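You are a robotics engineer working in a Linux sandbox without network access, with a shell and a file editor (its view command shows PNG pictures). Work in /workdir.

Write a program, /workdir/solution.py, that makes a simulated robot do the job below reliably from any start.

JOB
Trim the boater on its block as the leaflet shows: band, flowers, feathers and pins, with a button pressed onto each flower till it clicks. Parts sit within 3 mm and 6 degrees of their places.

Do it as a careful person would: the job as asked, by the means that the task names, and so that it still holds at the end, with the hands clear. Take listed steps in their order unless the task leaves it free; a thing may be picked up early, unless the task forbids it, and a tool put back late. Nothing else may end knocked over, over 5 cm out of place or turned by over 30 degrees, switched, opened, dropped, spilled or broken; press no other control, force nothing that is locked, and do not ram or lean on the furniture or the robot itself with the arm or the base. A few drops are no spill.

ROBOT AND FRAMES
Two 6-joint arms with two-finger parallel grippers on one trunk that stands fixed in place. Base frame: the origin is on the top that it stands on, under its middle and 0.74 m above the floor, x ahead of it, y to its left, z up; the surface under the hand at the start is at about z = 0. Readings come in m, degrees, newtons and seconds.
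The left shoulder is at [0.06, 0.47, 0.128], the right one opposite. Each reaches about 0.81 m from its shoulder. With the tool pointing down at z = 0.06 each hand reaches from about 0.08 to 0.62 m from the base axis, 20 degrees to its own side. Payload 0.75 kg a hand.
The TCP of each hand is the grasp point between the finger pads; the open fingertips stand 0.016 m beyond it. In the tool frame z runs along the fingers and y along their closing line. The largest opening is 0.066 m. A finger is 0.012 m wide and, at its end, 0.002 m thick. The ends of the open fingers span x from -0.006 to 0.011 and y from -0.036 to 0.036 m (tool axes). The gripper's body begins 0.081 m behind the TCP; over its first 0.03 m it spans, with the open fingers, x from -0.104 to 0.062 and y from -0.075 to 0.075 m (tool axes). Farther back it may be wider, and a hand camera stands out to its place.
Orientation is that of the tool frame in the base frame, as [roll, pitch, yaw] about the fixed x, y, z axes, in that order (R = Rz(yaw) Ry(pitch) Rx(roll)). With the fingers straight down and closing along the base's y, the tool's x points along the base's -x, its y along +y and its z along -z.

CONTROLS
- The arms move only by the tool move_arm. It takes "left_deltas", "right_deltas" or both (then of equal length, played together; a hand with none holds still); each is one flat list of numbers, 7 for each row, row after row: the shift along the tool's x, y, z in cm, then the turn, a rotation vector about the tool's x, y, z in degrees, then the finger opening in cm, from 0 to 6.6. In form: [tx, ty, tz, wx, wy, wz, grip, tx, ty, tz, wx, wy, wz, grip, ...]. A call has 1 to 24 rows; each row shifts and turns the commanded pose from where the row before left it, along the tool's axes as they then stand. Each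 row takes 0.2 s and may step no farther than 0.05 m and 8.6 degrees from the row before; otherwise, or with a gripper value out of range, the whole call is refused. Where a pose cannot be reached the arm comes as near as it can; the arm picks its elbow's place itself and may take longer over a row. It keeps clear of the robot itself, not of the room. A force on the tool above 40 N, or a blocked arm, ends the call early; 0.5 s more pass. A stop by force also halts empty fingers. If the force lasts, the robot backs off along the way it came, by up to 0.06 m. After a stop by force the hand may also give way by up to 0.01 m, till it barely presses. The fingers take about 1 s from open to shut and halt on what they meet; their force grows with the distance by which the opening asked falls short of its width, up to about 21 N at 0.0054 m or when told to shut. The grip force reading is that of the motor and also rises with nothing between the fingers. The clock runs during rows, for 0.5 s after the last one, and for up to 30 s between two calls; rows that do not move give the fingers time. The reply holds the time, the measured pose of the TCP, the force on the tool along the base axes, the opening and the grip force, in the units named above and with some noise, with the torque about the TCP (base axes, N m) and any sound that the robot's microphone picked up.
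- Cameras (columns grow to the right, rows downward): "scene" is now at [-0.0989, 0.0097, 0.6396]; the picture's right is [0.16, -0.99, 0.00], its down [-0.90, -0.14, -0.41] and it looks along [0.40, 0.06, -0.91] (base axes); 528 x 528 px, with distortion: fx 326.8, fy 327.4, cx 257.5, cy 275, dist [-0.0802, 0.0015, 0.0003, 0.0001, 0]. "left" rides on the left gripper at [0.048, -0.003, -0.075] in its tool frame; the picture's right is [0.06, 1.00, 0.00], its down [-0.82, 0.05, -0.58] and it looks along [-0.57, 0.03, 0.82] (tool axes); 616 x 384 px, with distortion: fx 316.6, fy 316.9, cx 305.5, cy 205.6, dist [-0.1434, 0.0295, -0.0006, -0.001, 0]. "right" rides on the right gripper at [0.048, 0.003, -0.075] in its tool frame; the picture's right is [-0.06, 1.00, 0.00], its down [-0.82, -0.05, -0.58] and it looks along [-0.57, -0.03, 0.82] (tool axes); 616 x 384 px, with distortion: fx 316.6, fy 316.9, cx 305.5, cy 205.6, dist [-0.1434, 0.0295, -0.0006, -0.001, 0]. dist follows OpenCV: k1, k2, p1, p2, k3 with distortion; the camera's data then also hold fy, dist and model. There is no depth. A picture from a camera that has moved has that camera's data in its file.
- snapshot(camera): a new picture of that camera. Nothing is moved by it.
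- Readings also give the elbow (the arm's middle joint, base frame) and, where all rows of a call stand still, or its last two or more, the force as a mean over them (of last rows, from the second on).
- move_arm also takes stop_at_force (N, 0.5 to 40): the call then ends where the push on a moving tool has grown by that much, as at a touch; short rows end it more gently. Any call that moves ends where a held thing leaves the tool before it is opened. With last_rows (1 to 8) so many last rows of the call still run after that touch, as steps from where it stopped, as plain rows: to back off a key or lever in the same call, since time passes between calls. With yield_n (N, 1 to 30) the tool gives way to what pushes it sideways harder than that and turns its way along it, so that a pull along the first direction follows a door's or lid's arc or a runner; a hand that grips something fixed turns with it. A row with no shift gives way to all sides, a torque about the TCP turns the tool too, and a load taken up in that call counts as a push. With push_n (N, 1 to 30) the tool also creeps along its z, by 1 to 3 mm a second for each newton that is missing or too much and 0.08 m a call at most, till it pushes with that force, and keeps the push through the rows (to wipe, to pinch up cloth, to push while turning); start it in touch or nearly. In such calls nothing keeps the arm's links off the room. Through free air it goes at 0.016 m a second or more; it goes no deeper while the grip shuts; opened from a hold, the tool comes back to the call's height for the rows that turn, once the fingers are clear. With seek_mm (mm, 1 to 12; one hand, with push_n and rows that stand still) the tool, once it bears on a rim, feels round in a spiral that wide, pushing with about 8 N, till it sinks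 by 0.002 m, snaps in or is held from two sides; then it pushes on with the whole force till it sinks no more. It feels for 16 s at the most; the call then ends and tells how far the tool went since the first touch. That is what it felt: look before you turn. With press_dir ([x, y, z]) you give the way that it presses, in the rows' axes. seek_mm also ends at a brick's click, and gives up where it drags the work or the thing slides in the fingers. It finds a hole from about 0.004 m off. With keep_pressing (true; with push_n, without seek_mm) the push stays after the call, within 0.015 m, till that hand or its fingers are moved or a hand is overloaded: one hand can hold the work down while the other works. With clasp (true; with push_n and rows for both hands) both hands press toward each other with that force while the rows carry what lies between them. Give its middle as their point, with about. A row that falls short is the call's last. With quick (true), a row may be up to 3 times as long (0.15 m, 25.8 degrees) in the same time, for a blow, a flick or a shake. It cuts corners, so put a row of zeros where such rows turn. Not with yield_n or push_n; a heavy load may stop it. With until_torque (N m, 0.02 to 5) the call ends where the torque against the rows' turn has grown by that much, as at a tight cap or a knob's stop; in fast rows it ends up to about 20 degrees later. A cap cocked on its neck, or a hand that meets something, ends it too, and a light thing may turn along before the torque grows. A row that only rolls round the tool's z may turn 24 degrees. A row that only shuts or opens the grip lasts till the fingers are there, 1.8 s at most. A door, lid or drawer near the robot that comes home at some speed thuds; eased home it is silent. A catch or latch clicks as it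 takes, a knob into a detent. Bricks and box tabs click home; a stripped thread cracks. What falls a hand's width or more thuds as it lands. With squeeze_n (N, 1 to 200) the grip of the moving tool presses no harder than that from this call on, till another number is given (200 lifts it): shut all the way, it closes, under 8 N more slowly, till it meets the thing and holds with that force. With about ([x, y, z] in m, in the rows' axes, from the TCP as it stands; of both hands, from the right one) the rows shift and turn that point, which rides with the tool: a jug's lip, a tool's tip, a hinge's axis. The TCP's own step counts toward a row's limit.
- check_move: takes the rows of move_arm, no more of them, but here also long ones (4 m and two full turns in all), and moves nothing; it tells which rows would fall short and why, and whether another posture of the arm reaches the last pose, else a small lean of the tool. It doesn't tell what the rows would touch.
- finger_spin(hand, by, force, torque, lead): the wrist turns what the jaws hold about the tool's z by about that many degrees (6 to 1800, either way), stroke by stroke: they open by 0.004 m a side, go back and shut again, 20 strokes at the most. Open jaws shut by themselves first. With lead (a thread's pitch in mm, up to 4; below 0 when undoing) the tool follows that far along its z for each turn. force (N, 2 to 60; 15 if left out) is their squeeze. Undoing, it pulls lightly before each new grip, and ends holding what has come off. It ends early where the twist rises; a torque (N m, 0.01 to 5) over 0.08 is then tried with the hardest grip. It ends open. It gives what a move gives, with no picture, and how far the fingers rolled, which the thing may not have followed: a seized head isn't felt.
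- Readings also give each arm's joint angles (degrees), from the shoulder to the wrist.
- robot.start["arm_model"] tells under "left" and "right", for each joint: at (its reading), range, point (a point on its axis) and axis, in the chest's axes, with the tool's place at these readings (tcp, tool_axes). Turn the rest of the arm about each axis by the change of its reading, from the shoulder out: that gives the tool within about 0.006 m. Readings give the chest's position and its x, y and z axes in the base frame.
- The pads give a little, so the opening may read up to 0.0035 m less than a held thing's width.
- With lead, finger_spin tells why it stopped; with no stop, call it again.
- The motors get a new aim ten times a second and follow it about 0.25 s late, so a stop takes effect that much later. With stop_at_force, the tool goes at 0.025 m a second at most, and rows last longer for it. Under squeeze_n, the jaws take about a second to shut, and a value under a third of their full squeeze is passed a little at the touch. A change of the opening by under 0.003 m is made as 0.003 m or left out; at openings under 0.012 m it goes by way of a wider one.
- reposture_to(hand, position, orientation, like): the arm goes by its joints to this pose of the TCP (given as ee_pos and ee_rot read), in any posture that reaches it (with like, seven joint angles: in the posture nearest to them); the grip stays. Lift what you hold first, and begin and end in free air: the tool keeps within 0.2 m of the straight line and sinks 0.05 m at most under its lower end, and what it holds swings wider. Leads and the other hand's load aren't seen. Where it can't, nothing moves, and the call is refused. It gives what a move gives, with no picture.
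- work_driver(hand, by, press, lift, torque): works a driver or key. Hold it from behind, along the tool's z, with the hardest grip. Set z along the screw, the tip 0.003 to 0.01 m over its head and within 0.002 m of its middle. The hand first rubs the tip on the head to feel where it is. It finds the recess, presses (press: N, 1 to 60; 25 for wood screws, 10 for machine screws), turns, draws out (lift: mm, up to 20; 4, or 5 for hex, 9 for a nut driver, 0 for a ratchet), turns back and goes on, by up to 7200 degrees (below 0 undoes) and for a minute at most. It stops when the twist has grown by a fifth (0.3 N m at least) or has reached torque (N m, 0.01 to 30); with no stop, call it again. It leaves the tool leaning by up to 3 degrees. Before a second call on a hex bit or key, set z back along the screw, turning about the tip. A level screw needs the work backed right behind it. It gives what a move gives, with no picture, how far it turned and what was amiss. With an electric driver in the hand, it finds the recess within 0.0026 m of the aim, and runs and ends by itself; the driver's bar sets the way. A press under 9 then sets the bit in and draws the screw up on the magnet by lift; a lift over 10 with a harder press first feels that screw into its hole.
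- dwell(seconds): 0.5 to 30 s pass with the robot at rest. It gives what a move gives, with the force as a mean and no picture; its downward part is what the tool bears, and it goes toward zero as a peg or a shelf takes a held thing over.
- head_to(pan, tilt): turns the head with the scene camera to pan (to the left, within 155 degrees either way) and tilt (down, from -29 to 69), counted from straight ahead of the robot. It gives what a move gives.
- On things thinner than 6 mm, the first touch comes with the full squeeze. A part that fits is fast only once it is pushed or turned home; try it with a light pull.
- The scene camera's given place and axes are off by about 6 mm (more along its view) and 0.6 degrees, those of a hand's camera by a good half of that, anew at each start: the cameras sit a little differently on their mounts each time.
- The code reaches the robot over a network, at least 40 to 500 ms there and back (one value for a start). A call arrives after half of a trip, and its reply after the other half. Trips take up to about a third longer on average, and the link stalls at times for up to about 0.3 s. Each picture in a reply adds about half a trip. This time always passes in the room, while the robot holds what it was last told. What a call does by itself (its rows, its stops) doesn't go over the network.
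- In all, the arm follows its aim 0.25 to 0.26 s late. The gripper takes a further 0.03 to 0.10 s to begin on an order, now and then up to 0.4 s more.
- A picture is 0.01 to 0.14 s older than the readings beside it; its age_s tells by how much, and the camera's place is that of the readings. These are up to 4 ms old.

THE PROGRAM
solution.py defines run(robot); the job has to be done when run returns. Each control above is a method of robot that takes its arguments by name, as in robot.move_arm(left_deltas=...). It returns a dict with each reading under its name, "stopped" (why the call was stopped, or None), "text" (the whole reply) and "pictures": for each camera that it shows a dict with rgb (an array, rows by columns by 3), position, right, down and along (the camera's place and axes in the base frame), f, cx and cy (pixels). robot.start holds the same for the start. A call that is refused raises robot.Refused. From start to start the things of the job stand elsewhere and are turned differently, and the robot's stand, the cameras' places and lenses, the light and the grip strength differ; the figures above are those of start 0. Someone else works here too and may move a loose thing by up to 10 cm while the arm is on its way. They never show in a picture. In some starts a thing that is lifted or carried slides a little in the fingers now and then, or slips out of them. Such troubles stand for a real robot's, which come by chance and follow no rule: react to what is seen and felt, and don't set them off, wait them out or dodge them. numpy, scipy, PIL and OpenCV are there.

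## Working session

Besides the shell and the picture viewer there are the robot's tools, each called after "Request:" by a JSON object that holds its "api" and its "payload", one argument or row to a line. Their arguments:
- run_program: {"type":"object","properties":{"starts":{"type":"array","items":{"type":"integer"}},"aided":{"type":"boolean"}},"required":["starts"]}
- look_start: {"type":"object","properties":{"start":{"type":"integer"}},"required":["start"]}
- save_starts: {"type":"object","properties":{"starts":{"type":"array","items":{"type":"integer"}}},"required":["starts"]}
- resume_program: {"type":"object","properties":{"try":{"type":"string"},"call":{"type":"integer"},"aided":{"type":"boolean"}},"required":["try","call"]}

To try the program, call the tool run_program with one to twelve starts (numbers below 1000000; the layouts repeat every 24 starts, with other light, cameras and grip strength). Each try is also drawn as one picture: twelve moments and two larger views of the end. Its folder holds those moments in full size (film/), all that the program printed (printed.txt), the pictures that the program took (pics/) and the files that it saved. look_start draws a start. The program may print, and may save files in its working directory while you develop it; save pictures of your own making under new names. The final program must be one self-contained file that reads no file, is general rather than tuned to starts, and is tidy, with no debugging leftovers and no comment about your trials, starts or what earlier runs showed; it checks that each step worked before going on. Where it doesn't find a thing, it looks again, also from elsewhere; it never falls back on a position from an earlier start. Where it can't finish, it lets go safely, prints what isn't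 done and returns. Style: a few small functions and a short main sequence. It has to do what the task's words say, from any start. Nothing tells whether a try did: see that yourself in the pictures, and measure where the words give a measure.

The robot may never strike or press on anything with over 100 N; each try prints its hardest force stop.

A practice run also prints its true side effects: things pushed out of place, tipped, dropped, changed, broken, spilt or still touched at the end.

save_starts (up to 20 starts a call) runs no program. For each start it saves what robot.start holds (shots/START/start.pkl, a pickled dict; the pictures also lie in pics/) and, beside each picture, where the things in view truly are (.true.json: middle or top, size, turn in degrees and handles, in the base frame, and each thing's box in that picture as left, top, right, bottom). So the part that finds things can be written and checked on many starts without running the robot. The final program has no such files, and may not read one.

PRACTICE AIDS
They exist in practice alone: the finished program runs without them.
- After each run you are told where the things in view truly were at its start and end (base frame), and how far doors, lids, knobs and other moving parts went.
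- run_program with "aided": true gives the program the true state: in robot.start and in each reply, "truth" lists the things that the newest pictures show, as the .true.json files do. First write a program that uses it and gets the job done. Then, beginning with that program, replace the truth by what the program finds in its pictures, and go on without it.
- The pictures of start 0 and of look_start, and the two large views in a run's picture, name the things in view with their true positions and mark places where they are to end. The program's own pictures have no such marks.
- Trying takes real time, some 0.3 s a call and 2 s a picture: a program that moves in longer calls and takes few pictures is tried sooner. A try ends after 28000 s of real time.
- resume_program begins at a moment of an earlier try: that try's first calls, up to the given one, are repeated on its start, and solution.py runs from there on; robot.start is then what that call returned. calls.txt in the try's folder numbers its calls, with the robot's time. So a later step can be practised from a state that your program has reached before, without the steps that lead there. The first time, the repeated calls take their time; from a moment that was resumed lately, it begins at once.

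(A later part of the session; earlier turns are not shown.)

```bash
cd /workdir && cat src/d_arm.py src/e_survey.py
```

```text
# ---------------------------------------------------------------- things and arms

class Trouble(Exception):
    """A step did not work out; it may be tried again."""


FAR = 60.0


def gaps_to(bodies, points):
    """Distance, up to FAR, from points to the nearest of these pairs of pose and solids."""
    flat = points.reshape(-1, 3)
    gaps, squares = np.full(len(flat), FAR), (flat * flat).sum(1)
    for T, pieces in bodies:
        for solid in pieces:
            middle = apply(T, [solid.middle])[0]
            near = np.flatnonzero(squares - flat @ (2 * middle) < (solid.radius + FAR) ** 2 - middle @ middle)
            if len(near):
                gaps[near] = np.minimum(gaps[near], solid.distance(apply(inv(T), flat[near])))
    return gaps.reshape(points.shape[:-1])


def hand_bodies(T, width):
    return [(T, HAND_SOLIDS)] + [(T @ F, FINGER_SOLIDS) for F in finger_frames(width)]


def hand_points(width):
    return np.vstack(HOUSING + both_fingers(FINGER, width))


class Thing:
    """Something with a believed pose: on the table, or riding on a carrier (an arm or a thing)."""

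    def __init__(self, cell, name, shape, pieces):
        self.cell, self.belief, self.name, self.shape, self.solids = cell, cell.belief, name, shape, pieces
        self.cloud = np.vstack([s.points[::1 + len(s.points) // 40] for s in pieces])
        self.carrier = self.pivot = self.offset = None
        cell.things[name] = self

    def put(self, T, sigma, carrier=None, pivot=None):
        """Believe it at T in the carrier's frame, give or take sigma about a pivot."""
        self.carrier, self.pivot = carrier, T if pivot is None else pivot
        self.offset = inv(self.pivot) @ T
        self.belief.fade(self.name, sigma)

    def forget(self):
        self.carrier = self.pivot = None

    def located(self):
        return self.pivot is not None and (not isinstance(self.carrier, Thing) or self.carrier.located())

    def local(self):
        return self.pivot @ from_step(self.belief[self.name]) @ self.offset

    def pose(self):
        return self.carrier.pose() @ self.local() if self.carrier else self.local()

    def look(self, eye):
        """Its shape as it shows from that point of its own frame."""
        return self.shape


FRICTION = np.array([0.08, 0.65, 0.38, 0.1, 0.1, 0.1])      # how far each joint trails its command
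STIFFNESS = np.array([43, 280, 230, 10, 37, 10]) * 17.45    # N mm per degree
PLAY = (0.5,) * 3 + (0.1,) * 3                              # what the model of an arm's errors leaves over


class Arm:
    """Moves the true tool pose: it undoes the believed errors of the readings and joint friction."""

    def __init__(self, cell, side):
        self.cell, self.belief, self.side = cell, cell.belief, side
        self.belief.fade(side, (2,) * 6 + (6,) * 3 + (3.5,) * 3 + (0.4,) * 3)
        self.belief.fade(side + ' play', PLAY)
        self.q = None
        self.read()
        self.command, self.opening = links(side, self.q)[1], 66.0
        self.drag, self.sag = np.zeros(6), np.zeros(6)

    def read(self):
        reply = self.cell.reply
        T = shift(*np.multiply(reply[self.side + '_ee_pos'], 1000))
        T[:3, :3] = Rotation.from_euler('xyz', reply[self.side + '_ee_rot'], degrees=True).as_matrix()
        q = joints(self.side, T)
        if self.q is not None:
            self.belief.fade(self.side + ' play', PLAY, np.exp(-norm(q - self.q) / 40))
        self.q, self.width = q, 1000 * reply[self.side + '_gripper_width']

    def pose(self, q=None):
        error = self.belief[self.side]
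        tool = links(self.side, (self.q if q is None else q) + error[:6])[1]
        return shift(*error[6:9]) @ tool @ from_step(self.belief[self.side + ' play'])

    def aim(self, T):
        """The joint readings at which the tool truly has the pose T."""
        error = self.belief[self.side]
        return joints(self.side, shift(*-error[6:9]) @ T @ from_step(-self.belief[self.side + ' play'])) - error[:6]

    def mount(self):
        s = SIDE[self.side]
        return (shift(48, -3 * s, -74.7) @ turn('z', 90 - 3.45 * s) @ turn('x', -35.1)
                @ from_step(self.belief[self.side][9:]))

    def other(self):
        return next(arm for arm in self.cell.arms if arm is not self)

    def load(self):
        return next((t for t in self.cell.things.values() if t.carrier is self), None)

    def bodies(self):
        elbow = links(self.side, self.q)[0]
        return hand_bodies(self.pose(), self.width) + [(elbow, FOREARM_SOLIDS),
                                                       (elbow @ turn('y', 90 - self.q[2]), UPPER_ARM_SOLIDS)]

    def snapshot(self):
        picture = self.cell.robot.snapshot(camera=self.side)['pictures'][self.side]
        fingers = both_fingers(FINGER_TIP, self.width) + both_fingers(FINGER_ROOT, self.width)
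        return View(self, picture, lambda: self.pose() @ self.mount(), [apply(inv(self.mount()), p) for p in fingers])

    def send(self, poses, **options):
        """Command these poses, in rows that the robot accepts; return why it stopped, if it did."""
        rows = []
        for T in poses:
            whole = to_step(inv(self.command) @ T)
            for left in range(int(max(norm(whole[:3]) / 48, norm(whole[3:]) / 8.3)) + 1, 0, -1):
                step = to_step(inv(self.command) @ T) / left
                self.command = self.command @ from_step(step)
                rows.append([*step[:3] / 10, *step[3:], self.opening / 10])
        for first in range(0, len(rows), 24):
            deltas = [float(v) for row in rows[first:first + 24] for v in row]
            self.cell.note(self.cell.robot.move_arm(**{self.side + '_deltas': deltas}, **options))
            if self.cell.reply['stopped']:
                self.command, self.drag, self.sag = links(self.side, self.q)[1], np.zeros(6), np.zeros(6)
                return self.cell.reply['stopped']

    def follow(self, path, push=None, rest=2):
        """Take the joints along a path. In free air, learn from where they come to rest; in touch,
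        bear down with `push` newtons."""
        poses, before = [], self.q
        tips = place(self.pose(self.q + np.vstack([np.zeros(6), np.eye(6)])) @ PADS)
        strain = (push or 0) * np.degrees(tips[0, 2] - tips[1:, 2]) / STIFFNESS
        for q in path:
            self.drag = np.clip(self.drag + (q - before) / 0.2, -1, 1)
            poses.append(links(self.side, q + self.sag + self.drag * FRICTION + strain)[1])
            before = q
        stop = self.send(poses + poses[-1:] * rest)
        if stop:
            raise Trouble(f'the {self.side} arm was stopped: {stop}')
        if push is None and not any('out of reach' in key for key in self.cell.reply):
            self.sag = np.clip(self.sag + before - self.q, -3, 3)

    def line(self, T, pace=10, **options):
        """Move straight to T, by `pace` millimetres a row."""
        start = self.pose()
        step = to_step(inv(start) @ T)
        count = int(max(norm(step[:3]) / pace, norm(step[3:]) / 4)) + 1
        self.follow([self.aim(start @ from_step(step * (k + 1) / count)) for k in range(count)], **options)

    def descend(self, T, tip=place(PADS), within=0.6, slack=0.8, stride=8, along=(0, 0, -1), patience=20):
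        """Come to T along a downward direction, with the point `tip` of the tool on course. If
        something holds it back by more than `patience`, return the height that is left."""
        goal, along, owed, sag = apply(T, [tip])[0], np.divide(along, -along[2]), 0.0, self.sag
        for _ in range(45):
            at = apply(self.pose(), [tip])[0]
            height = at[2] - goal[2]
            aside = norm((goal - max(height, 0) * along - at)[:2])
            if height < slack and (aside < within or height < -4):
                break
            drop = 0 if height < slack else min(max(height / 2, 3.5), height, stride)
            course = goal - max(height - drop, 0) * along
            askew, slanted = to_step(T @ inv(self.pose()))[3:], T[2, 2] > -0.7
            if aside > 4 or drop > 6 or slanted and norm(askew) > 2.5:
                self.line(shift(*course - goal) @ T, 8)
            else:
                self.steer(at, course, drop * along, 0 if slanted else askew[2])
            owed = max(0, owed + drop + apply(self.pose(), [tip])[0, 2] - at[2])
            within += 0.1 * (not drop)
            if owed > min(patience, 6 + drop) or (owed > 3 and self.cell.reply[self.side + '_wrist_force'][2] > 15):
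                self.sag = sag
                self.line(self.pose(), push=0)
                break
            sag = self.sag if owed < 1 else sag
        return apply(self.pose(), [tip])[0, 2] - goal[2]

    def steer(self, at, course, sink, yaw):
        """Sink a little, and swing the point that is `at` onto its course. The heavy joints stick
        and slip, so they only ever sink, and the swing is left to the wrist."""
        now = self.pose()
        wrist = apply(now, [(0, 0, -HAND)])[0]
        error = course - at - sink - np.cross([0, 0, np.radians(yaw)], at - wrist)
        swing = np.degrees([-error[1], error[0]]) / min((at - wrist)[2], -100)
        self.drag[1:3] *= 1 if sink.any() else 0.7
        self.line(shift(*wrist + sink) @ from_step(0.85 * np.r_[0, 0, 0, swing, yaw]) @ shift(*-wrist) @ now, 3)

    def grip(self, opening, **options):
        self.opening = float(np.clip(opening, 0, 66))
        self.send([self.command] * 5, **options)

    def points(self, path, width, load=()):
        """For each set of joint angles, points of the hand with its load, and of the forearm's axis."""
        return (apply(self.pose(path), np.vstack([hand_points(width), *load])),
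                apply(links(self.side, path)[0], [[x, 0, 0] for x in range(0, 301, 50)]))

    def travel(self, T, gap=20):
        """Go to T through free air, by the joints."""
        held = self.load()
        bodies, load = self.cell.bodies(self, held), [apply(held.local(), held.cloud)] if held else []

        def clearance(path):
            hand, forearm = self.points(path, max(self.width, self.opening), load)
            return np.hstack([gaps_to(bodies, hand), hand[..., 2] - 10, gaps_to(bodies, forearm) - 35]).min(1)

        start, goal = self.q, self.aim(T)
        ends, best, corners = clearance(np.array([start, goal])) - 2, -np.inf, None
        if joint_margin(goal) < -3 or ends[1] < -6:
            raise Trouble(f'the {self.side} arm cannot get there')
        for vias in self.detours(start, goal):
            way = [start, *vias, goal]
            path = np.vstack([self.leg(a, b) for a, b in zip(way, way[1:])])
            along = np.cumsum(norm(np.diff(place(self.pose(np.vstack([start, path]))), axis=0), axis=1))
            slack = np.clip(np.minimum(along, along[-1] - along) / 70 - 0.5, 0, 1)
            least = np.minimum(np.interp(along, (0, along[-1]), ends) if along[-1] < 70 else
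                               np.where(along < along[-1] / 2, *ends), gap)
            spare = (clearance(path) - least - slack * (gap - least)).min()
            if spare > best:
                best, corners = spare, way
            if best > -1:
                break
        if best < -gap / 2:
            raise Trouble(f'the {self.side} arm finds no free way')
        for a, b in zip(corners, corners[1:]):
            path, self.sag = np.vstack([a, self.leg(a, b, 32, 7)]), np.zeros(6)
            self.follow([*path[1:-1], *(b + share * (path[-2] - b) for share in (0.4, 0.12, 0))], rest=3)
        if norm(place(T - self.pose())) > 20:
            raise Trouble(f'the {self.side} arm did not get there')

    def leg(self, a, b, pace=15, swing=5):
        """Joint angles from a to b, so close that the tool steps no farther than pace and swing."""
        poses = links(self.side, np.linspace(a, b, 9))[1]
        steps = np.array([to_step(T) for T in inv(poses[:-1]) @ poses[1:]])
        count = int(8 * max(norm(steps[:, :3], axis=1).max() / pace, norm(steps[:, 3:], axis=1).max() / swing)) + 1
        return np.linspace(a, b, count + 1)[1:]

    def detours(self, start, goal):
        """Ever wider ways between two postures: straight, over the top, then at random."""
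        yield []
        rng = np.random.default_rng(0)
        for height in (110, 150, 190, 230):
            yield [self.raised(q, height) for q in (start, goal)]
        for spread in np.linspace(0.2, 1, 60):
            height, back = rng.uniform(100, 260), rng.uniform(0, 0.25) * spread
            middle = start + rng.uniform(0.2, 0.8) * (goal - start) + spread * rng.normal(0, (20, 15, 15, 10, 10, 30))
            yield [self.raised(q, height, back) for q in (start, middle, goal)]

    def raised(self, q, height, back=0.0):
        """A posture with the tool at least that high, drawn in by a share `back` or as the reach demands."""
        T = self.pose(q)
        T[2, 3] = max(T[2, 3], height)
        inward = (place(shoulder(self.side)) - place(T)) * [1, 1, 0]
        options = [self.aim(shift(*share * inward) @ T) for share in back + np.arange(0, 0.4, 0.04)]
        best = next((o for o in options if o[2] > 25), options[-1])
        best[3:] += 360 * np.round((q - best)[3:] / 360)
        return np.clip(best, *JOINT_RANGE.T)

    def park(self):
        home = hand_pose((200, 490 * SIDE[self.side], 260), 0)
        if norm(place(home - self.pose())) > 30:
            self.travel(home)


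class Cell:
    """The robot, its two arms and what is known of the things on the table."""

    def __init__(self, robot):
        self.robot, self.reply, self.belief, self.things = robot, robot.start, Belief(), {}
        self.belief.fade('scene', (5, 5, 8, 0.6, 0.6, 0.6))
        self.arms = [Arm(self, side) for side in SIDE]
        self.room, self.doubts, self.clicks = None, [], 0

    def __getitem__(self, name):
        return self.things[name]

    def note(self, reply):
        self.reply = reply
        self.clicks += any(sound in str(reply.get('heard')) for sound in ('snap', 'click'))
        for arm in self.arms:
            arm.read()

    def bodies(self, *skip):
        """Poses and solids of the stand, the things and the arms."""
        return ([(np.eye(4), STAND_SOLIDS)]
                + [(t.pose(), t.solids) for t in self.things.values() if t.located() and t not in skip]
                + [body for arm in self.arms if arm not in skip for body in arm.bodies()])

    def snapshot(self, pan=0, tilt=60):
        """A picture from the head, with both arms out of the way."""
        for arm in self.arms:
            arm.park()
        if norm(np.subtract(self.reply['head pan, tilt'], (pan, tilt))) > 1:
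            self.note(self.robot.head_to(pan=pan, tilt=tilt))
        return self.head_view(self.robot.snapshot(camera='scene')['pictures']['scene'])

    def head_view(self, picture):
        T = shift(*np.multiply(picture['position'], 1000))
        T[:3, :3] = np.transpose([picture['right'], picture['down'], picture['along']])
        return View(None, picture, lambda: T @ from_step(self.belief['scene']))

    def see(self, view, thing, least=0.5):
        """Refine the belief with what a view shows of a thing; return the share that was found."""
        bodies = self.bodies(thing, view.camera)

        def hidden(points, eye):
            rays = (eye - points) / norm(eye - points, axis=1, keepdims=True)
            steps = np.r_[2:30:2, 30:160:6][:, None]
            return (gaps_to(bodies, points[:, None] + steps * rays[:, None]) < -0.7).any(1)

        shape = thing.look(place(inv(thing.pose()) @ view.pose()))
        return fit(self.belief, view, shape, thing.pose, least, hidden)

    def match(self, view, thing, guesses, sigma, least=0.5, carrier=None):
        """Put a thing at the guessed pose from which it fits the view best; return the share found."""
        shares = []
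        for T in guesses if len(guesses) > 1 else ():
            thing.put(T, sigma, carrier)
            shares.append(self.see(view, thing, 2))
        thing.put(guesses[np.argmax(shares or [0])], sigma, carrier)
        return self.see(view, thing, least)


# ---------------------------------------------------------------- finding things

PITCH = 2.0
GROUND = np.stack(np.meshgrid(np.arange(-80, 680, PITCH), np.arange(-800, 800, PITCH), indexing='ij'), -1)
IN_REACH = (norm(abs(GROUND) - (60, 470), axis=-1) < 680) & (abs(GROUND[..., 1]) < 560)
# Hue (an angle in the plane of red and blue over green), its leeway and saturation, counted from the table's colour.
HUES = {'red': (-2, 20, 0.35), 'yellow': (-74, 30, 0.13), 'pink': (35, 30, 0.1), 'blue': (114, 22, 0.3),
        'green': (-117, 22, 0.15), 'purple': (56, 22, 0.25), 'gilt': (-62, 22, 0.3), 'straw': (-70, 35, 0.1),
        'wood': (-37, 22, 0.18), 'navy': (100, 28, 0.28)}
PALE = ('yellow', 'pink', 'straw', 'wood')      # colours that sunlight may bleach


def stencils(inside, around, reach, yaws=(0,)):
    """For each yaw, two masks in the plan's grid, from conditions on x and y."""
    x, y = np.meshgrid(*[np.arange(-reach, reach + 1, PITCH)] * 2, indexing='ij')
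    turned = {yaw: np.tensordot(turn('z', -yaw)[:2, :2], [x, y], 1) for yaw in yaws}
    return {yaw: [rule(*xy).astype(np.float32) for rule in (inside, around)] for yaw, xy in turned.items()}


def ring(a, b):
    return lambda x, y: (a <= np.hypot(x, y)) & (np.hypot(x, y) <= b)


def frame(inner, outer):
    return lambda x, y: ((abs(x) >= inner[0]) | (abs(y) >= inner[1])) & (abs(x) <= outer[0]) & (abs(y) <= outer[1])


def standing(across, yaw):
    """The spread of a thing that stands on the table."""
    return across, across, 0.2, 0.1, 0.1, yaw


class Survey:
    """Searches one picture for the things on the table, by their colours in a plan view."""

    def __init__(self, cell, view):
        self.cell, self.view = cell, view
        logs = np.log(view.rgb + 12)
        self.tones = np.dstack([logs[..., 0] - logs[..., 1], logs[..., 2] - logs[..., 1], logs.mean(-1)])
        self.bleached = np.clip((view.rgb.min(-1) - 225) / 15, 0, 1)
        near = (abs(GROUND - (220, 0)) < (200, 420)).all(-1) & (self.plan(self.free() - self.bleached, 0) > 0.9)
        self.tones -= np.median(self.plan(self.tones, 0)[near] if near.any() else self.tones.reshape(-1, 3), 0)

    def plan(self, image, height):
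        pixels = self.view.project(np.pad(GROUND, ((0, 0), (0, 0), (0, 1)), constant_values=height))
        return cv2.remap(image.astype(np.float32), pixels.astype(np.float32), None, cv2.INTER_LINEAR)

    def free(self, *clear):
        """The pixels that show nothing which is already known, but for the solids that count as clear."""
        mask, back = np.ones(self.view.rgb.shape[:2], np.float32), inv(self.view.pose())
        clouds = [apply(back @ T, s.points) for T, pieces in self.cell.bodies(self.view.camera)
                  for s in pieces if s not in clear]
        for cloud in [c[c[:, 2] > 10] for c in clouds if norm(c, axis=1).min() > 140] + list(self.view.covers):
            if len(cloud):
                cv2.fillConvexPoly(mask, cv2.convexHull(self.view.pixels(cloud).round().astype(np.int32)), 0)
        return mask

    def occupied(self):
        """The places in the plan where something that is already known stands."""
        mask = np.zeros(GROUND.shape[:2], np.float32)
        for T, pieces in self.cell.bodies(*self.cell.arms):
            for cloud in [apply(T, s.points) for s in pieces if apply(T, s.points)[:, 2].min() < 3]:
                cv2.fillConvexPoly(mask, cv2.convexHull(((cloud[:, :2] - GROUND[0, 0]) / PITCH)[:, ::-1].astype(np.int32)), 1)
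        return mask

    def like(self, colour, if_bleached=0.6):
        hue, leeway, saturation = HUES[colour]
        off = wrap(np.degrees(np.arctan2(self.tones[..., 1], self.tones[..., 0])) - hue)
        likeness = np.clip(2 * norm(self.tones[..., :2], axis=-1) / saturation - 1, 0, 1) * np.exp(-(off / leeway) ** 4)
        return np.maximum(likeness, if_bleached * self.bleached * (colour in PALE))

    def share(self, image, points):
        pixels = self.view.project(points).astype(np.float32)
        found, shown = (cv2.remap(layer.astype(np.float32), pixels[None], None, cv2.INTER_LINEAR).sum()
                        for layer in (image, np.ones_like(image)))
        return found / max(shown, 1)

    def spot(self, image, height, masks, least, within=IN_REACH):
        """The pose on the table at which a stencil's inside stands out most from its surround, if it
        does so by `least`. Up to half of it may be hidden."""
        free = self.plan(self.free(), height)
        image, best = self.plan(image, height) * free, None
        doubts = sum(norm(GROUND - point[:2], axis=-1) < 25 for point in self.cell.doubts)
        occupied = self.occupied()
        for yaw, pair in masks.items():
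            inside, around = (cv2.filter2D(image, -1, mask, borderType=cv2.BORDER_CONSTANT)
                              / np.maximum(cv2.filter2D(free, -1, mask), mask.sum() / 2) for mask in pair)
            vacant = cv2.filter2D(occupied, -1, pair[0]) < 0.2 * pair[0].sum()
            score = (inside - around - (0.1 if self.view.camera else 0.4) * doubts) * within * vacant
            if score.max() > least:
                least, best = score.max(), shift(*GROUND.reshape(-1, 2)[score.argmax()]) @ turn('z', yaw)
        return best

    def settle(self, thing, guesses, sigma, least):
        if self.cell.match(self.view, thing, guesses, sigma, least) < least:
            thing.forget()

    def hat(self, thing):
        T = self.spot(self.like('straw'), BRIM_TOP, stencils(ring(0, 122), ring(138, 160), 160), 0.3)
        if T is not None:
            self.settle(thing, [T], standing(10, 3), 0.5)

    def easel(self, thing):
        """An easel close behind the hat: its white front edge, whether it shows its print or its back,
        then its outline along that edge."""
        def support(T):
            edges = outline(self.view, EASEL, inv(self.view.pose()) @ T)
            if not len(edges.points) or any(abs(T[1, 3] - y) < EASEL_WIDTH - 10 for y in taken):
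                return -np.inf
            at, low = self.view.pixels(edges.points)[None], apply(self.view.pose(), edges.points)[:, 2] < 10
            score = edge_scores(self.view, at, edges.normals * 2, np.where(low[:, None, None], BRIGHT, ANY))
            return ((score - 0.3) * cv2.remap(free, at.astype(np.float32), None, cv2.INTER_NEAREST)).sum()

        free = self.free()
        taken = [t.pose()[1, 3] for t in self.cell.things.values() if t.shape is EASEL and t.located()]
        behind = abs(GROUND[..., 0] - self.cell['hat'].pose()[0, 3] - 140) < 70
        behind &= (abs(GROUND[..., 1:] - taken) > EASEL_WIDTH - 40).all(-1)
        brighter = cv2.filter2D(self.tones[..., 2], -1, np.array([[1], [1], [0], [-1], [-1]]) / 2)
        line = stencils(frame((0, 0), (2, 210)), frame((8, 210), (8, 230)), 230, np.arange(-6, 7, 1.5))
        T = self.spot(np.clip(brighter / 0.2, 0, 1), 2, line, 0.4, behind)
        if T is not None:
            ink = cv2.morphologyEx(self.tones[..., 2], cv2.MORPH_BLACKHAT, np.ones((5, 5))) > 0.15
            face = apply(T @ turn('y', 30), block((0, 0), (-150, 150), (20, 170), 5))
            printed = self.share(ink * free, face) > 0.08 * self.share(free * (1 - self.bleached), face)
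            way = np.eye(4) if printed else shift(EASEL_DEPTH) @ turn('z', 180)
            T = max((T @ shift(0, y) @ way for y in range(-180, 181, 4)), key=support)
            self.cell.match(self.view, thing, [T], standing(5, 1.5))

    def holder(self, thing):
        oblong = stencils(frame((0, 0), (100, 30)), frame((110, 44), (124, 58)), 138, range(0, 180, 10))
        within = IN_REACH
        if self.cell['purple feather'].carrier is thing:
            purple = cv2.blur(self.plan(self.like('purple'), HOLDER_TOP + 60), (5, 5)) > 0.5
            within = within & (cv2.dilate(purple.astype(np.uint8), np.ones((41, 41))) > 0)
        T = self.spot(self.like('wood'), HOLDER_TOP / 2, oblong, 0.3, within)
        if T is not None:
            def plumes(H):
                return sum(self.share(self.like(name.split()[0]), apply(H @ shift(x, 0, HOLDER_TOP), block(
                    (-12, 12), (3, 3), (45, 85), 4))) for name, x in HOLES.items() if 'feather' in name)
            self.settle(thing, max(T, T @ turn('z', 180), key=plumes) @ turn('z', (-5, 0, 5)), standing(5, 4), 0.4)

    def band(self, thing):
        dark = np.clip(-self.tones[..., 2] / 0.5 - 1, 0, 1)
        hoop = stencils(ring(72, 88), lambda x, y: ring(40, 60)(x, y) | ring(100, 110)(x, y), 110)
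        T = self.spot(np.maximum(self.like('navy'), 0.5 * dark), BAND_TOP / 2, hoop, 0.2)
        if T is not None:
            red = self.like('red')
            T = max((T @ turn('z', yaw) for yaw in range(0, 360, 5)),
                    key=lambda B: self.share(red, apply(B, block((88, 110), (-36, 36), (12, 24), 4))))
            self.settle(thing, [T @ turn('z', yaw) for yaw in (-8, 0, 8)], standing(5, 6), 0.4)

    def flower(self, thing):
        T = self.spot(self.like(thing.name.split()[0]), 7, stencils(ring(0, 19), ring(27, 35), 36), 0.45)
        if T is not None:
            self.cell.match(self.view, thing, [T @ turn('z', yaw) for yaw in (0, 20, 40)], standing(3, 15))

    def button(self, thing):
        T = self.spot(self.like('gilt'), 7, stencils(ring(0, 8), ring(14, 20), 20), 0.55)
        if T is not None:
            self.settle(thing, [T], standing(4, 0.1), 0.7 if self.view.camera else 0)

    def patch(self, part):
        """The pixels that may show a part's patch of colour, on the table or on the hat. What is coloured
        like the straw must stand out from it, and be crisper than a shadow."""
        colour, free = part.kind.patch.colour or part.name.split()[0], self.free(*HAT_SOLIDS[:3])
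        image, straw = self.like(colour, 0) * free, free > self.free()
        if colour in ('yellow', 'gilt') and straw.any():
            tones, blur = self.tones[straw][:, :2], lambda layer, sigma: cv2.GaussianBlur(layer, None, sigma)
            crisp = blur(abs(blur(self.tones[..., 2], 0.8) - blur(self.tones[..., 2], 2)), 2)[straw] / 0.025 - 0.6
            image[straw] *= np.clip(norm(tones - np.median(tones, 0), axis=1) / 0.08 - 0.3, 0, 1) * np.clip(crisp, 0, 1)
        return image

    def room(self):
        """For each place in the plan, the distance to the nearest unknown thing."""
        strange = self.plan((norm(self.tones[..., :2], axis=-1) > 0.12) * self.free(), 12) > 0.5
        strange = cv2.morphologyEx(strange.astype(np.uint8), cv2.MORPH_OPEN, np.ones((7, 7)))
        return PITCH * cv2.distanceTransform(1 - strange, cv2.DIST_L2, 3)


def clutter_gaps(cell, points):
    """Distance from points to the unknown things on the table, which are taken to be low."""
    i, j = np.moveaxis(np.clip((points[..., :2] - GROUND[0, 0]) / PITCH, 0, np.subtract(cell.room.shape, 1)), -1, 0)
    return np.hypot(cell.room[i.astype(int), j.astype(int)], np.maximum(points[..., 2] - 25, 0))
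```

```bash
cd /workdir && cat src/f_parts.py src/f_strays.py src/g_plan.py
```

```text
# ---------------------------------------------------------------- parts and how to hold them

# A grip is the tool's pose in the part's frame, where the part is `width` thick. Only a grip that
# `sets` is sure enough for putting the part in its place. From one that is too slanted, the part
# is let go on the table with a `lean`, to be taken anew.
Grip = namedtuple('Grip', 'tool cost opening width squeeze sets lean', defaults=[200, True, 0])
# A patch is a part's most telling spot of colour; without a colour, it has that of the part's name.
Patch = namedtuple('Patch', 'colour middle radius')
# A part looks the same after each `period` of yaw (0 if it is round). Its `tip` meets its place when
# it is still `entry` above it. It is let go `drop` above it, as a part that is pressed on its seat
# jolts the hat, and may end `leeway` degrees off. In the hand, its distance from the camera may be
# mistaken by `illusion`. Each of its `tries` is an offset along and across the camera's sight, and
# how far the hand may be held back. `search` finds it on the table; `rights` are pinches that line it
# up. If it falls, it may come to `tilt` so far, show its `back` and need one of its `rescues` as a grip.
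Kind = namedtuple('Kind', 'shape solids grips patch period tip entry drop leeway illusion tries search rights '
                          'tilt back rescues', defaults=[0, [(0, 0, 20)] * 2, None, (), 180, None, []])
BUTTON_TRIES = [(0, 0, 2.6), (-1.1, 0, 2.6), (1.1, 0, 2.6), (0, 1.1, 2.6), (0, -1.1, 2.6), (0, 0, 20)]
SHAFT_TRIES = [(0, 0, 20), (0, 0, 20), (2.2, 0, 20), (-2.2, 0, 20)]


def pinch(point, yaw, tilt=0, roll=0, short=0):
    return hand_pose(point, yaw, tilt, roll) @ shift(0, 0, -short) @ inv(PADS)


def low_pinches(steepest, *jaws):
    """Grips on a flat thing, with the fingertips just off the ground. Those that lean most reach
    under the brim, but their camera sees too little of where the thing is to set it."""
    leans = (0, 0, 0), (15, 0, 0), (30, 0, 0), (42, 0, 0), (42, 0, 3), (15, 180, 0), (30, 180, 0)
    return [Grip(pinch((-short, 0, 1.5 + 7.8 * np.cos(np.radians(tilt - 40))), 0, tilt, roll),
                 (tilt / 30) ** 2 + roll / 180 + short / 2, *jaws, sets=roll or tilt <= steepest)
            for tilt, roll, short in leans]


def slanted_pinches(height, *jaws):
    """Grips on a flat thing from its edge and from its back."""
    return [Grip(pinch((0, 0, height), 0, tilt, short=3.5), min(tilt / 35, 5.5) ** 2, *jaws, sets=False,
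                 lean=tilt - (52 if tilt < 110 else 72)) for tilt in range(60, 221, 20)]


def side_pinches(height, yaws, *jaws):
    """Grips on a slender thing that lies flat."""
    return [Grip(pinch((0, 0, height), yaw, tilt, short=2.5), tilt / 15, *jaws, sets=tilt < 70, lean=90 * (tilt > 70))
            for yaw in yaws for tilt in (48, 58, 75, 90, 110)]


def wall_pinches(angle):
    """Grips on the band's wall, at that angle from its bow."""
    x, y = np.cos(np.radians(angle)), np.sin(np.radians(angle))
    normal = np.degrees(np.arctan2(y / 72.8, x / 83))
    return [Grip(pinch((83 * x, 72.8 * y, 14), normal + way), 2, 26, 3, sets=False) for way in (90, -90)]


TUBE_GRIPS = [Grip(pinch((-95, 0, 14), 0, tilt, roll), abs(tilt) / 12 + roll / 90, 64, 48, sets=not roll)
              for tilt in (-15, 0, 15, 30) for roll in (0, 180)]
WALL_GRIPS = [grip for angle in (50, 90, 130, 230, 270, 310) for grip in wall_pinches(angle)]
PEARL_GRIPS = [Grip(pinch((0, 0, 33), 0, tilt), tilt / 30, 28, 14.5) for tilt in (0, 12, 25)]
VANE_GRIPS = [Grip(shift(0, 2.7, 68) @ turn('x', -4) @ pinch((0, 0, 0), yaw, tilt), 0, 24, 6.3, 10, False)
              for yaw in (0, 180) for tilt in (15, 30, 45, 55)]
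FERRULE_GRIPS = [Grip(pinch((0, 0, 12), yaw, tilt), 0, 22, 10, 4)
                 for yaw in (-120, -90, -60, 45, 90, 105, 120) for tilt in (50, 60)]
KINDS = {
    'band': Kind(BAND, solids(drum(85, 75, 0, BAND_TOP), BOW, LUGS), TUBE_GRIPS + WALL_GRIPS,
                 Patch('red', (97, 0, 16), 30), period=360, tip=0, entry=CROWN_TOP - BRIM_TOP, drop=2.5, leeway=0.8,
                 search=Survey.band, rights=TUBE_GRIPS[::2], tilt=45),
    'flower': Kind(FLOWER, solids(lathe((23, 0), (23, 5), (15, FLOWER_TOP))), low_pinches(30, 54, 44.7, 3),
                   Patch(None, (0, 0, 5), 20), period=60, tip=0, entry=PEG_TOP - BRIM_TOP, drop=9, leeway=4, illusion=2,
                   search=Survey.flower, back=FLOWER_BACK, rescues=slanted_pinches(4, 54, 44.7, 3)),
    'button': Kind(BUTTON, solids(*BUTTON[0].pieces), low_pinches(15, 28, 18), Patch('gilt', (0, 0, 7), 8), period=0,
                   tip=0, entry=PEG_TOP - BRIM_TOP - FLOWER_TOP, drop=2, leeway=20, illusion=12, tries=BUTTON_TRIES,
                   search=Survey.button, back=BUTTON_BACK, rescues=slanted_pinches(6, 28, 17)),
    'pin': Kind(PIN, solids(PEARL, lathe((4, 0), (3, 28)), SHAFT), PEARL_GRIPS, Patch('gilt', (0, 0, 13), 12), period=0,
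                tip=-SHAFT_LENGTH, entry=SHAFT_LENGTH, drop=8, leeway=6, illusion=12, tries=SHAFT_TRIES,
                tilt=150, rescues=side_pinches(33, [0], 28, 14.5)),
    'feather': Kind(None, solids(FERRULE, np.vstack(VANE), SHAFT), VANE_GRIPS + FERRULE_GRIPS,
                    Patch(None, (0, 2.7, 62), 35), period=360, tip=-SHAFT_LENGTH, entry=SHAFT_LENGTH, drop=8, leeway=3.5,
                    illusion=5, tries=SHAFT_TRIES, rights=VANE_GRIPS, tilt=150,
                    rescues=side_pinches(12, range(0, 360, 30), 22, 10, 4))}


class Part(Thing):
    """A thing that belongs at the pose `spot` on its `seat`; a button also has a flower as its `base`."""

    def __init__(self, cell, name, seat, spot, base=None):
        self.kind = KINDS[name.split()[-1]]
        super().__init__(cell, name, self.kind.shape or PLUMES[name.split()[0]], self.kind.solids)
        self.seat, self.spot, self.grip, self.seen, self.troubles, self.settings = seat, spot, None, False, 0, 0
        self.base, self.known, self.fumbled, self.slim = base, False, False, self.kind.tip != 0 or self.kind.period == 0
        self.grips, self.turns, self.lost = self.kind.grips, turn('z', np.arange(0, 360, self.kind.period or 30)), None

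    def stray(self):
        """Note that it may from now on lie anyhow, and so may any button that could be taken for it."""
        T = self.pose()
        for part in self.cell.things.values():
            if part is self or self.base and part.shape is self.shape:
                part.lost, part.seen, part.grips = T, False, self.kind.grips + self.kind.rescues
                part.turns = turn('z', np.arange(0, 360, self.kind.period or 15))

    def stands(self):
        """Whether it stands upright on the table."""
        return not self.carrier and abs(self.pose()[2, 3]) < 3 and self.pose()[2, 2] > 0.998

    def goal(self):
        return self.seat.pose() @ self.spot

    def holder(self):
        return self.carrier if isinstance(self.carrier, Arm) else None

    def look(self, eye):
        """Felt and feathers are squashed by the fingers."""
        shape = self.kind.back if eye[2] < 0 and self.kind.back else self.shape
        if self.holder() and self.grip.squeeze < 200:
            return squashed(shape, self.local()[1, :3], np.clip(self.carrier.width / self.grip.width, 0.6, 1))
        return shape

    def spread(self, sigma):
        """A picture tells nothing of how a button is turned."""
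        return sigma * np.where(np.arange(6) < 3, 1, 0.05 if self.kind is KINDS['button'] else 1)

    def rest(self, T, seat):
        """Believe it let go at T on a seat, or on the table. A peg leaves a flower little play."""
        play = 0.4 if seat and self.kind is KINDS['flower'] else 1
        self.put(T, self.spread(np.array([play, play, 1, 2.5, 2.5, 3])), seat)

    def sits(self, way=2.8, angle=None):
        """Whether it is in its place, with a margin for what the cameras cannot tell."""
        if self.carrier is not self.seat:
            return False
        off = inv(self.goal()) @ self.pose()
        yaw = wrap(heading(off), self.kind.period) if self.kind.period else 0
        turned = np.hypot(yaw, np.degrees(np.arccos(min(off[2, 2], 1))))
        return norm(place(off)) < way and turned < (angle or self.kind.leeway + 0.4 * (self.settings - 1))


def leaflet(cell):
    """The things of the job, and its parts in the order of the leaflet's steps. Those that later
    steps may disturb come up a second time, to be checked."""
    hat = Thing(cell, 'hat', hat_shape(PEGS.values()), HAT_SOLIDS)
    holder = Thing(cell, 'holder', HOLDER, solids(HOLDER_BLOCK))
    for number in range(3):
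        Thing(cell, f'easel {number}', EASEL, EASEL_SOLIDS)
    band = Part(cell, 'band', hat, shift(0, 0, BRIM_TOP) @ turn('z', -90))
    flowers = [Part(cell, f'{colour} flower', hat, shift(*peg, BRIM_TOP) @ turn('z', 30)) for colour, peg in PEGS.items()]
    buttons = [Part(cell, f'{flower.name}\'s button', hat, flower.spot @ shift(0, 0, FLOWER_TOP + 1), flower)
               for flower in flowers]
    pins = [Part(cell, name, band, shift(*tube)) for name, tube in zip(('first pin', 'second pin'), PLAIN_TUBES)]
    feathers = [Part(cell, name, band, shift(*tube) @ turn('z', 90))
                for name, tube in zip(('green feather', 'purple feather'), BOW_TUBES[::-1])]
    for part in pins + feathers:
        part.put(shift(HOLES[part.name], 0, HOLDER_TOP), (1, 1, 0.3, 2, 2, 2), holder)
    return [band, *flowers, *buttons, band, *(pins + feathers) * 2]
# ---------------------------------------------------------------- parts that lie anyhow

def find_patch(views, part, near, heights, least):
    """The point at which the views agree best on a part's patch of colour, the nearer to `near` the better."""
    surveys, radius, point = [Survey(part.cell, view) for view in views], part.kind.patch.radius, None
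    images = [survey.patch(part) for survey in surveys]
    inside, around = stencils(ring(0, radius), ring(radius + 6, radius + 14), radius + 14)[0]
    doubts = sum(norm(GROUND - doubt[:2], axis=-1) < radius + 10 for doubt in part.cell.doubts)
    weight = IN_REACH * 0.4 ** doubts / (1 + (norm(GROUND - near[:2], axis=-1) / 150) ** 2)
    for height in heights:
        plan = np.mean([survey.plan(image, height) for survey, image in zip(surveys, images)], 0)
        score = weight * cv2.filter2D(plan ** 2, -1, inside / inside.sum() - around / around.sum())
        if score.max() > least:
            least, point = score.max(), np.r_[GROUND.reshape(-1, 2)[score.argmax()], height]
    return point


def edges_at(view, part, T):
    relative = inv(view.pose()) @ T
    return outline(view, part.look(place(inv(relative))), relative)


def promise(views, part, T, reach):
    """How well a part's outlines meet the edges in the views if it is moved a little from T, and where to."""
    total, count = 0, 1
    for view in views:
        edges = edges_at(view, part, T)
        if len(edges.points) > 7:
            pixels, score = best_shift(view, edges, np.eye(2) * reach ** 2)
            T = shift(*view.pose()[:3, :2] @ (pixels / view.focus * edges.points[:, 2].mean())) @ T
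            total, count = total + score * len(edges.points), count + len(edges.points)
    return total / np.sqrt(count), T


def support(views, part, T, tilting):
    """Fit a part to the views from the pose T; return how well they bear that out, the share found and the pose."""
    part.put(T, (3, 3, 3, tilting, tilting, 10))
    shares = []
    for view in views * 2:
        part.belief.loosen(part.name, (1, 1, 1, 0, 0, 0))
        shares.append(part.cell.see(view, part, 0.4))
    shares = np.array(shares[len(views):])
    counts = np.array([len(edges_at(view, part, part.pose()).points) for view in views]) * (shares > 0)
    share = shares @ counts / (counts.sum() + 1)
    return (share - 0.4) * np.sqrt(counts.sum()) * (1 if tilting > 1 else 1.12), share, part.pose()


def recognise(views, part, point):
    """The pose of a part whose patch is about at that point, and the share of its outlines that shows. All
    attitudes are tried, at random and then more finely; in doubt, it is taken to stand upright."""
    def merit(trial):
        return trial[0] / (1 + (norm(place(trial[-1] @ middle) - point) / (radius + 10)) ** 2)

    def likeliest(poses, count, reach=0):
        trials = [promise(views, part, T, reach + 2 + radius / 8) for T in poses]
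        return [T for _, T in sorted(trials, key=merit, reverse=True)[:count]]

    rng, there = np.random.default_rng(part.troubles), shift(*point)
    middle, radius = shift(*part.kind.patch.middle), part.kind.patch.radius
    tilts = np.degrees(np.arccos(rng.uniform(np.cos(np.radians(part.kind.tilt)), 1, 400)))
    anyhow = turn('z', rng.uniform(0, 360, 400)) @ turn('y', tilts) @ turn('z', rng.uniform(0, 360, 400))
    poses = likeliest(there @ anyhow @ inv(middle), 10)
    finer = [T @ middle @ from_step(np.r_[0, 0, 0, rng.normal(0, 8, 3)]) @ inv(middle) for T in poses * 12]
    level = there @ turn('z', np.arange(0, part.kind.period or 1, 6)) @ inv(middle)
    guesses = [(T, 12) for T in poses[:5] + likeliest(finer, 5)] + [(T, 0.1) for T in likeliest(level, 2, 5)]
    return max((support(views, part, *guess) for guess in guesses), key=merit)[1:]
# ---------------------------------------------------------------- choosing poses

STANDOFF, DETOUR, HOPELESS = 70, 5, 60
Choice = namedtuple('Choice', 'cost arm grip tool')


def strain(arm, poses, width, bodies):
    """What each of these tool poses costs an arm, for lack of reach or of room."""
    q = arm.aim(poses.reshape(-1, 4, 4))
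    margin = joint_margin(q)
    cost, able = np.full(len(q), np.inf), margin > 2
    if able.any():
        hand, forearm = arm.points(q[able], width)
        scale = 1 + np.maximum(-hand_points(width)[:, 2], 0) / 50
        hand_gaps, arm_gaps = np.minimum(gaps_to(bodies, hand), hand[..., 2] + 8), gaps_to(bodies, forearm) - 35
        gaps, blocked = np.hstack([hand_gaps / scale, arm_gaps / 4]), np.hstack([hand_gaps, arm_gaps]).min(1) < -3
        clutter = (clutter_gaps(arm.cell, hand) / scale).min(1)
        cost[able] = (np.maximum(25 - margin[able], 0) / 10) ** 2 + (np.maximum(5 - gaps.min(1), 0) / 1.8) ** 2
        cost[able] += np.maximum(6 - clutter, 0) + norm(q[able] - arm.q, axis=1) / 200 + HOPELESS * blocked
    return cost.reshape(poses.shape[:-2])


def access(arm, part, grip, tools, rise, *skip):
    """What it costs to hold a part at each of these tool poses, to come there and to leave. A part
    comes out of a seat by a `rise`, and off the table along the fingers."""
    bodies = arm.cell.bodies(*arm.cell.arms, part, *skip)
    back = [tools @ shift(0, 0, -way) for way in (0, 12, 30, STANDOFF)]
    up = [shift(0, 0, way) @ tools for way in (rise / 2, rise + 30) if rise]
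    cost = strain(arm, np.array(back + up), grip.opening, bodies).max(0) + grip.cost
    if not rise:
        cloud = apply(np.array(back[1:3]) @ inv(grip.tool), part.cloud)
        cost += 2 * np.maximum(1 - gaps_to(bodies, cloud).min((0, 2)), 0)
    return cost


def ways_to_hold(part, T, rise, arms, grips, jitter=0):
    """For each arm and grip, the best way to hold a part that has the pose T."""
    choices = []
    for arm in arms:
        for grip in grips:
            tools = part.turns @ grip.tool
            costs = access(arm, part, grip, T @ tools, rise) + jitter * np.random.rand(len(tools))
            choices.append(Choice(costs.min(), arm, grip, tools[costs.argmin()]))
    return choices


def cheapest(choices, what):
    best = min(choices, key=lambda choice: choice.cost, default=None)
    if best is None or best.cost > HOPELESS:
        raise Trouble(f'there is no way to {what}')
    return best


def ways_to_set(part):
    choices = ways_to_hold(part, part.goal(), part.kind.entry, part.cell.arms, part.grips)
    return [choice if choice.grip.sets else choice._replace(cost=np.inf) for choice in choices]


def crowding(one, other):
    """What it costs to have both hands on a part, with these grips."""
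    tools = np.array([other.tool @ shift(0, 0, -way) for way in (0, STANDOFF / 2, STANDOFF)])
    gap = gaps_to(hand_bodies(one.tool, one.opening), apply(tools, hand_points(other.opening))).min()
    return (max(25 - gap, 0) / 4) ** 2


def onward(part, settings):
    """For each arm and grip, the cost of getting the part to its place from there: at once, or
    after it was taken anew. A part that can stand is set down for that, the others are handed over."""
    def anew(way, other):
        if part.kind.tip and not way.grip.lean:
            return crowding(way.grip, other.grip) if other.arm is not way.arm else np.inf
        return 0

    able = [other for other in settings if other.cost < HOPELESS]
    return [min([way.cost] + [DETOUR + other.cost + anew(way, other) for other in able]) for way in settings]


def choose_grip(part, rest):
    rise = part.kind.entry if part.carrier else 0
    choices = ways_to_hold(part, part.pose(), rise, part.cell.arms, part.grips, 2 * part.troubles)
    return cheapest([c._replace(cost=c.cost + more) for c, more in zip(choices, rest)], f'take the {part.name}')


def choose_relay(arm, part):
    """A free place on the table where this arm can leave a part for a better grip."""
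    cell, grip = part.cell, part.grip
    lean = from_step(np.r_[0, 0, 0, grip.lean * grip.tool[:3, 1]])
    height = max(-apply(lean, part.cloud)[:, 2].min(), 12 - apply(lean @ grip.tool, np.vstack(HOUSING))[:, 2].min())
    spots = np.vstack([shift(*point) @ turn('z', range(0, 360, 30)) @ lean
                       for point in block((70, 400), (-210, 360), (height, height), 30)])
    cloud = apply(spots, part.cloud)
    room = np.minimum(gaps_to(cell.bodies(*cell.arms, part), cloud), clutter_gaps(cell, cloud)).min(1)
    costs = norm(place(spots) - (130, 0, 0), axis=1) / 50 + (np.maximum((55 if grip.lean else 35) - room, 0) / 8) ** 2
    spots, costs = spots[np.argsort(costs)[:900]], np.sort(costs)[:900]
    costs += access(arm, part, grip, spots @ grip.tool, 0) - grip.cost
    best, choices = min(ways_to_set(part), key=lambda way: way.cost), []
    for k in np.argsort(costs)[:60]:
        take = 0 if grip.lean else ways_to_hold(part, spots[k], 0, [best.arm], [best.grip])[0].cost
        choices.append(Choice(costs[k] + min(take, HOPELESS / 2), arm, grip, spots[k]))
    return cheapest(choices, f'set the {part.name} down').tool


def choose_meeting(giver, part):
    """Where to hold out a part, and the other hand's grip on it."""
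    taker, bodies, choices = giver.other(), part.cell.bodies(*part.cell.arms, part), []
    places = np.array([shift(x, y, z) @ turn('z', yaw) for x in (150, 200, 250) for y in (-60, 0, 60)
                       for z in (130, 170) for yaw in range(0, 360, 15)])
    held = inv(part.local())
    giving = strain(giver, np.array([places @ held @ shift(0, 0, -way) for way in (0, STANDOFF)]), 24, bodies).max(0)
    for way in ways_to_set(part):
        if way.arm is taker and way.cost < HOPELESS:
            tools = np.array([way.grip.tool @ shift(0, 0, -back) for back in (0, STANDOFF)])
            costs = giving + strain(taker, places @ tools[:, None], way.grip.opening, bodies).max(0)
            cost = costs.min() + way.cost + crowding(part.grip, way.grip)
            choices.append(Choice(cost, taker, way.grip, places[costs.argmin()]))
    return cheapest(choices, f'hand the {part.name} over')


def vantages(point, distance, yaws, tilts):
    """Tool poses whose camera sees a point past the fingertips."""
    ahead = np.array([48, 0, -75]) + distance * np.array([-0.34, 0, 0.94])
    return np.array([hand_pose(point, yaw, tilt) @ shift(*-ahead) for yaw in yaws for tilt in tilts])


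def view_from(arms, point, distance, yaw=None, tilt=15, opening=66):
    """Take a picture of a point with a hand camera, about from that side and with that lean."""
    cell, choices = arms[0].cell, []
    yaws, tilts = np.arange(-180, 180, 20), np.arange(0, 46, 15)
    poses = vantages(point, distance, yaws, tilts)
    wish = (abs(wrap(yaws - (yaws if yaw is None else yaw)))[:, None] / 20 + abs(tilts - tilt) / 15).ravel()
    for arm in arms:
        bodies = cell.bodies(*cell.arms)
        costs = wish + 5 * strain(arm, shift(0, 0, -20) @ poses, 66, bodies)
        choices.append(Choice(costs.min(), arm, None, poses[costs.argmin()]))
    _, arm, _, T = cheapest(choices, 'look there')
    arm.other().park()
    arm.opening = opening
    arm.travel(T, 30)
    return arm.snapshot()
```

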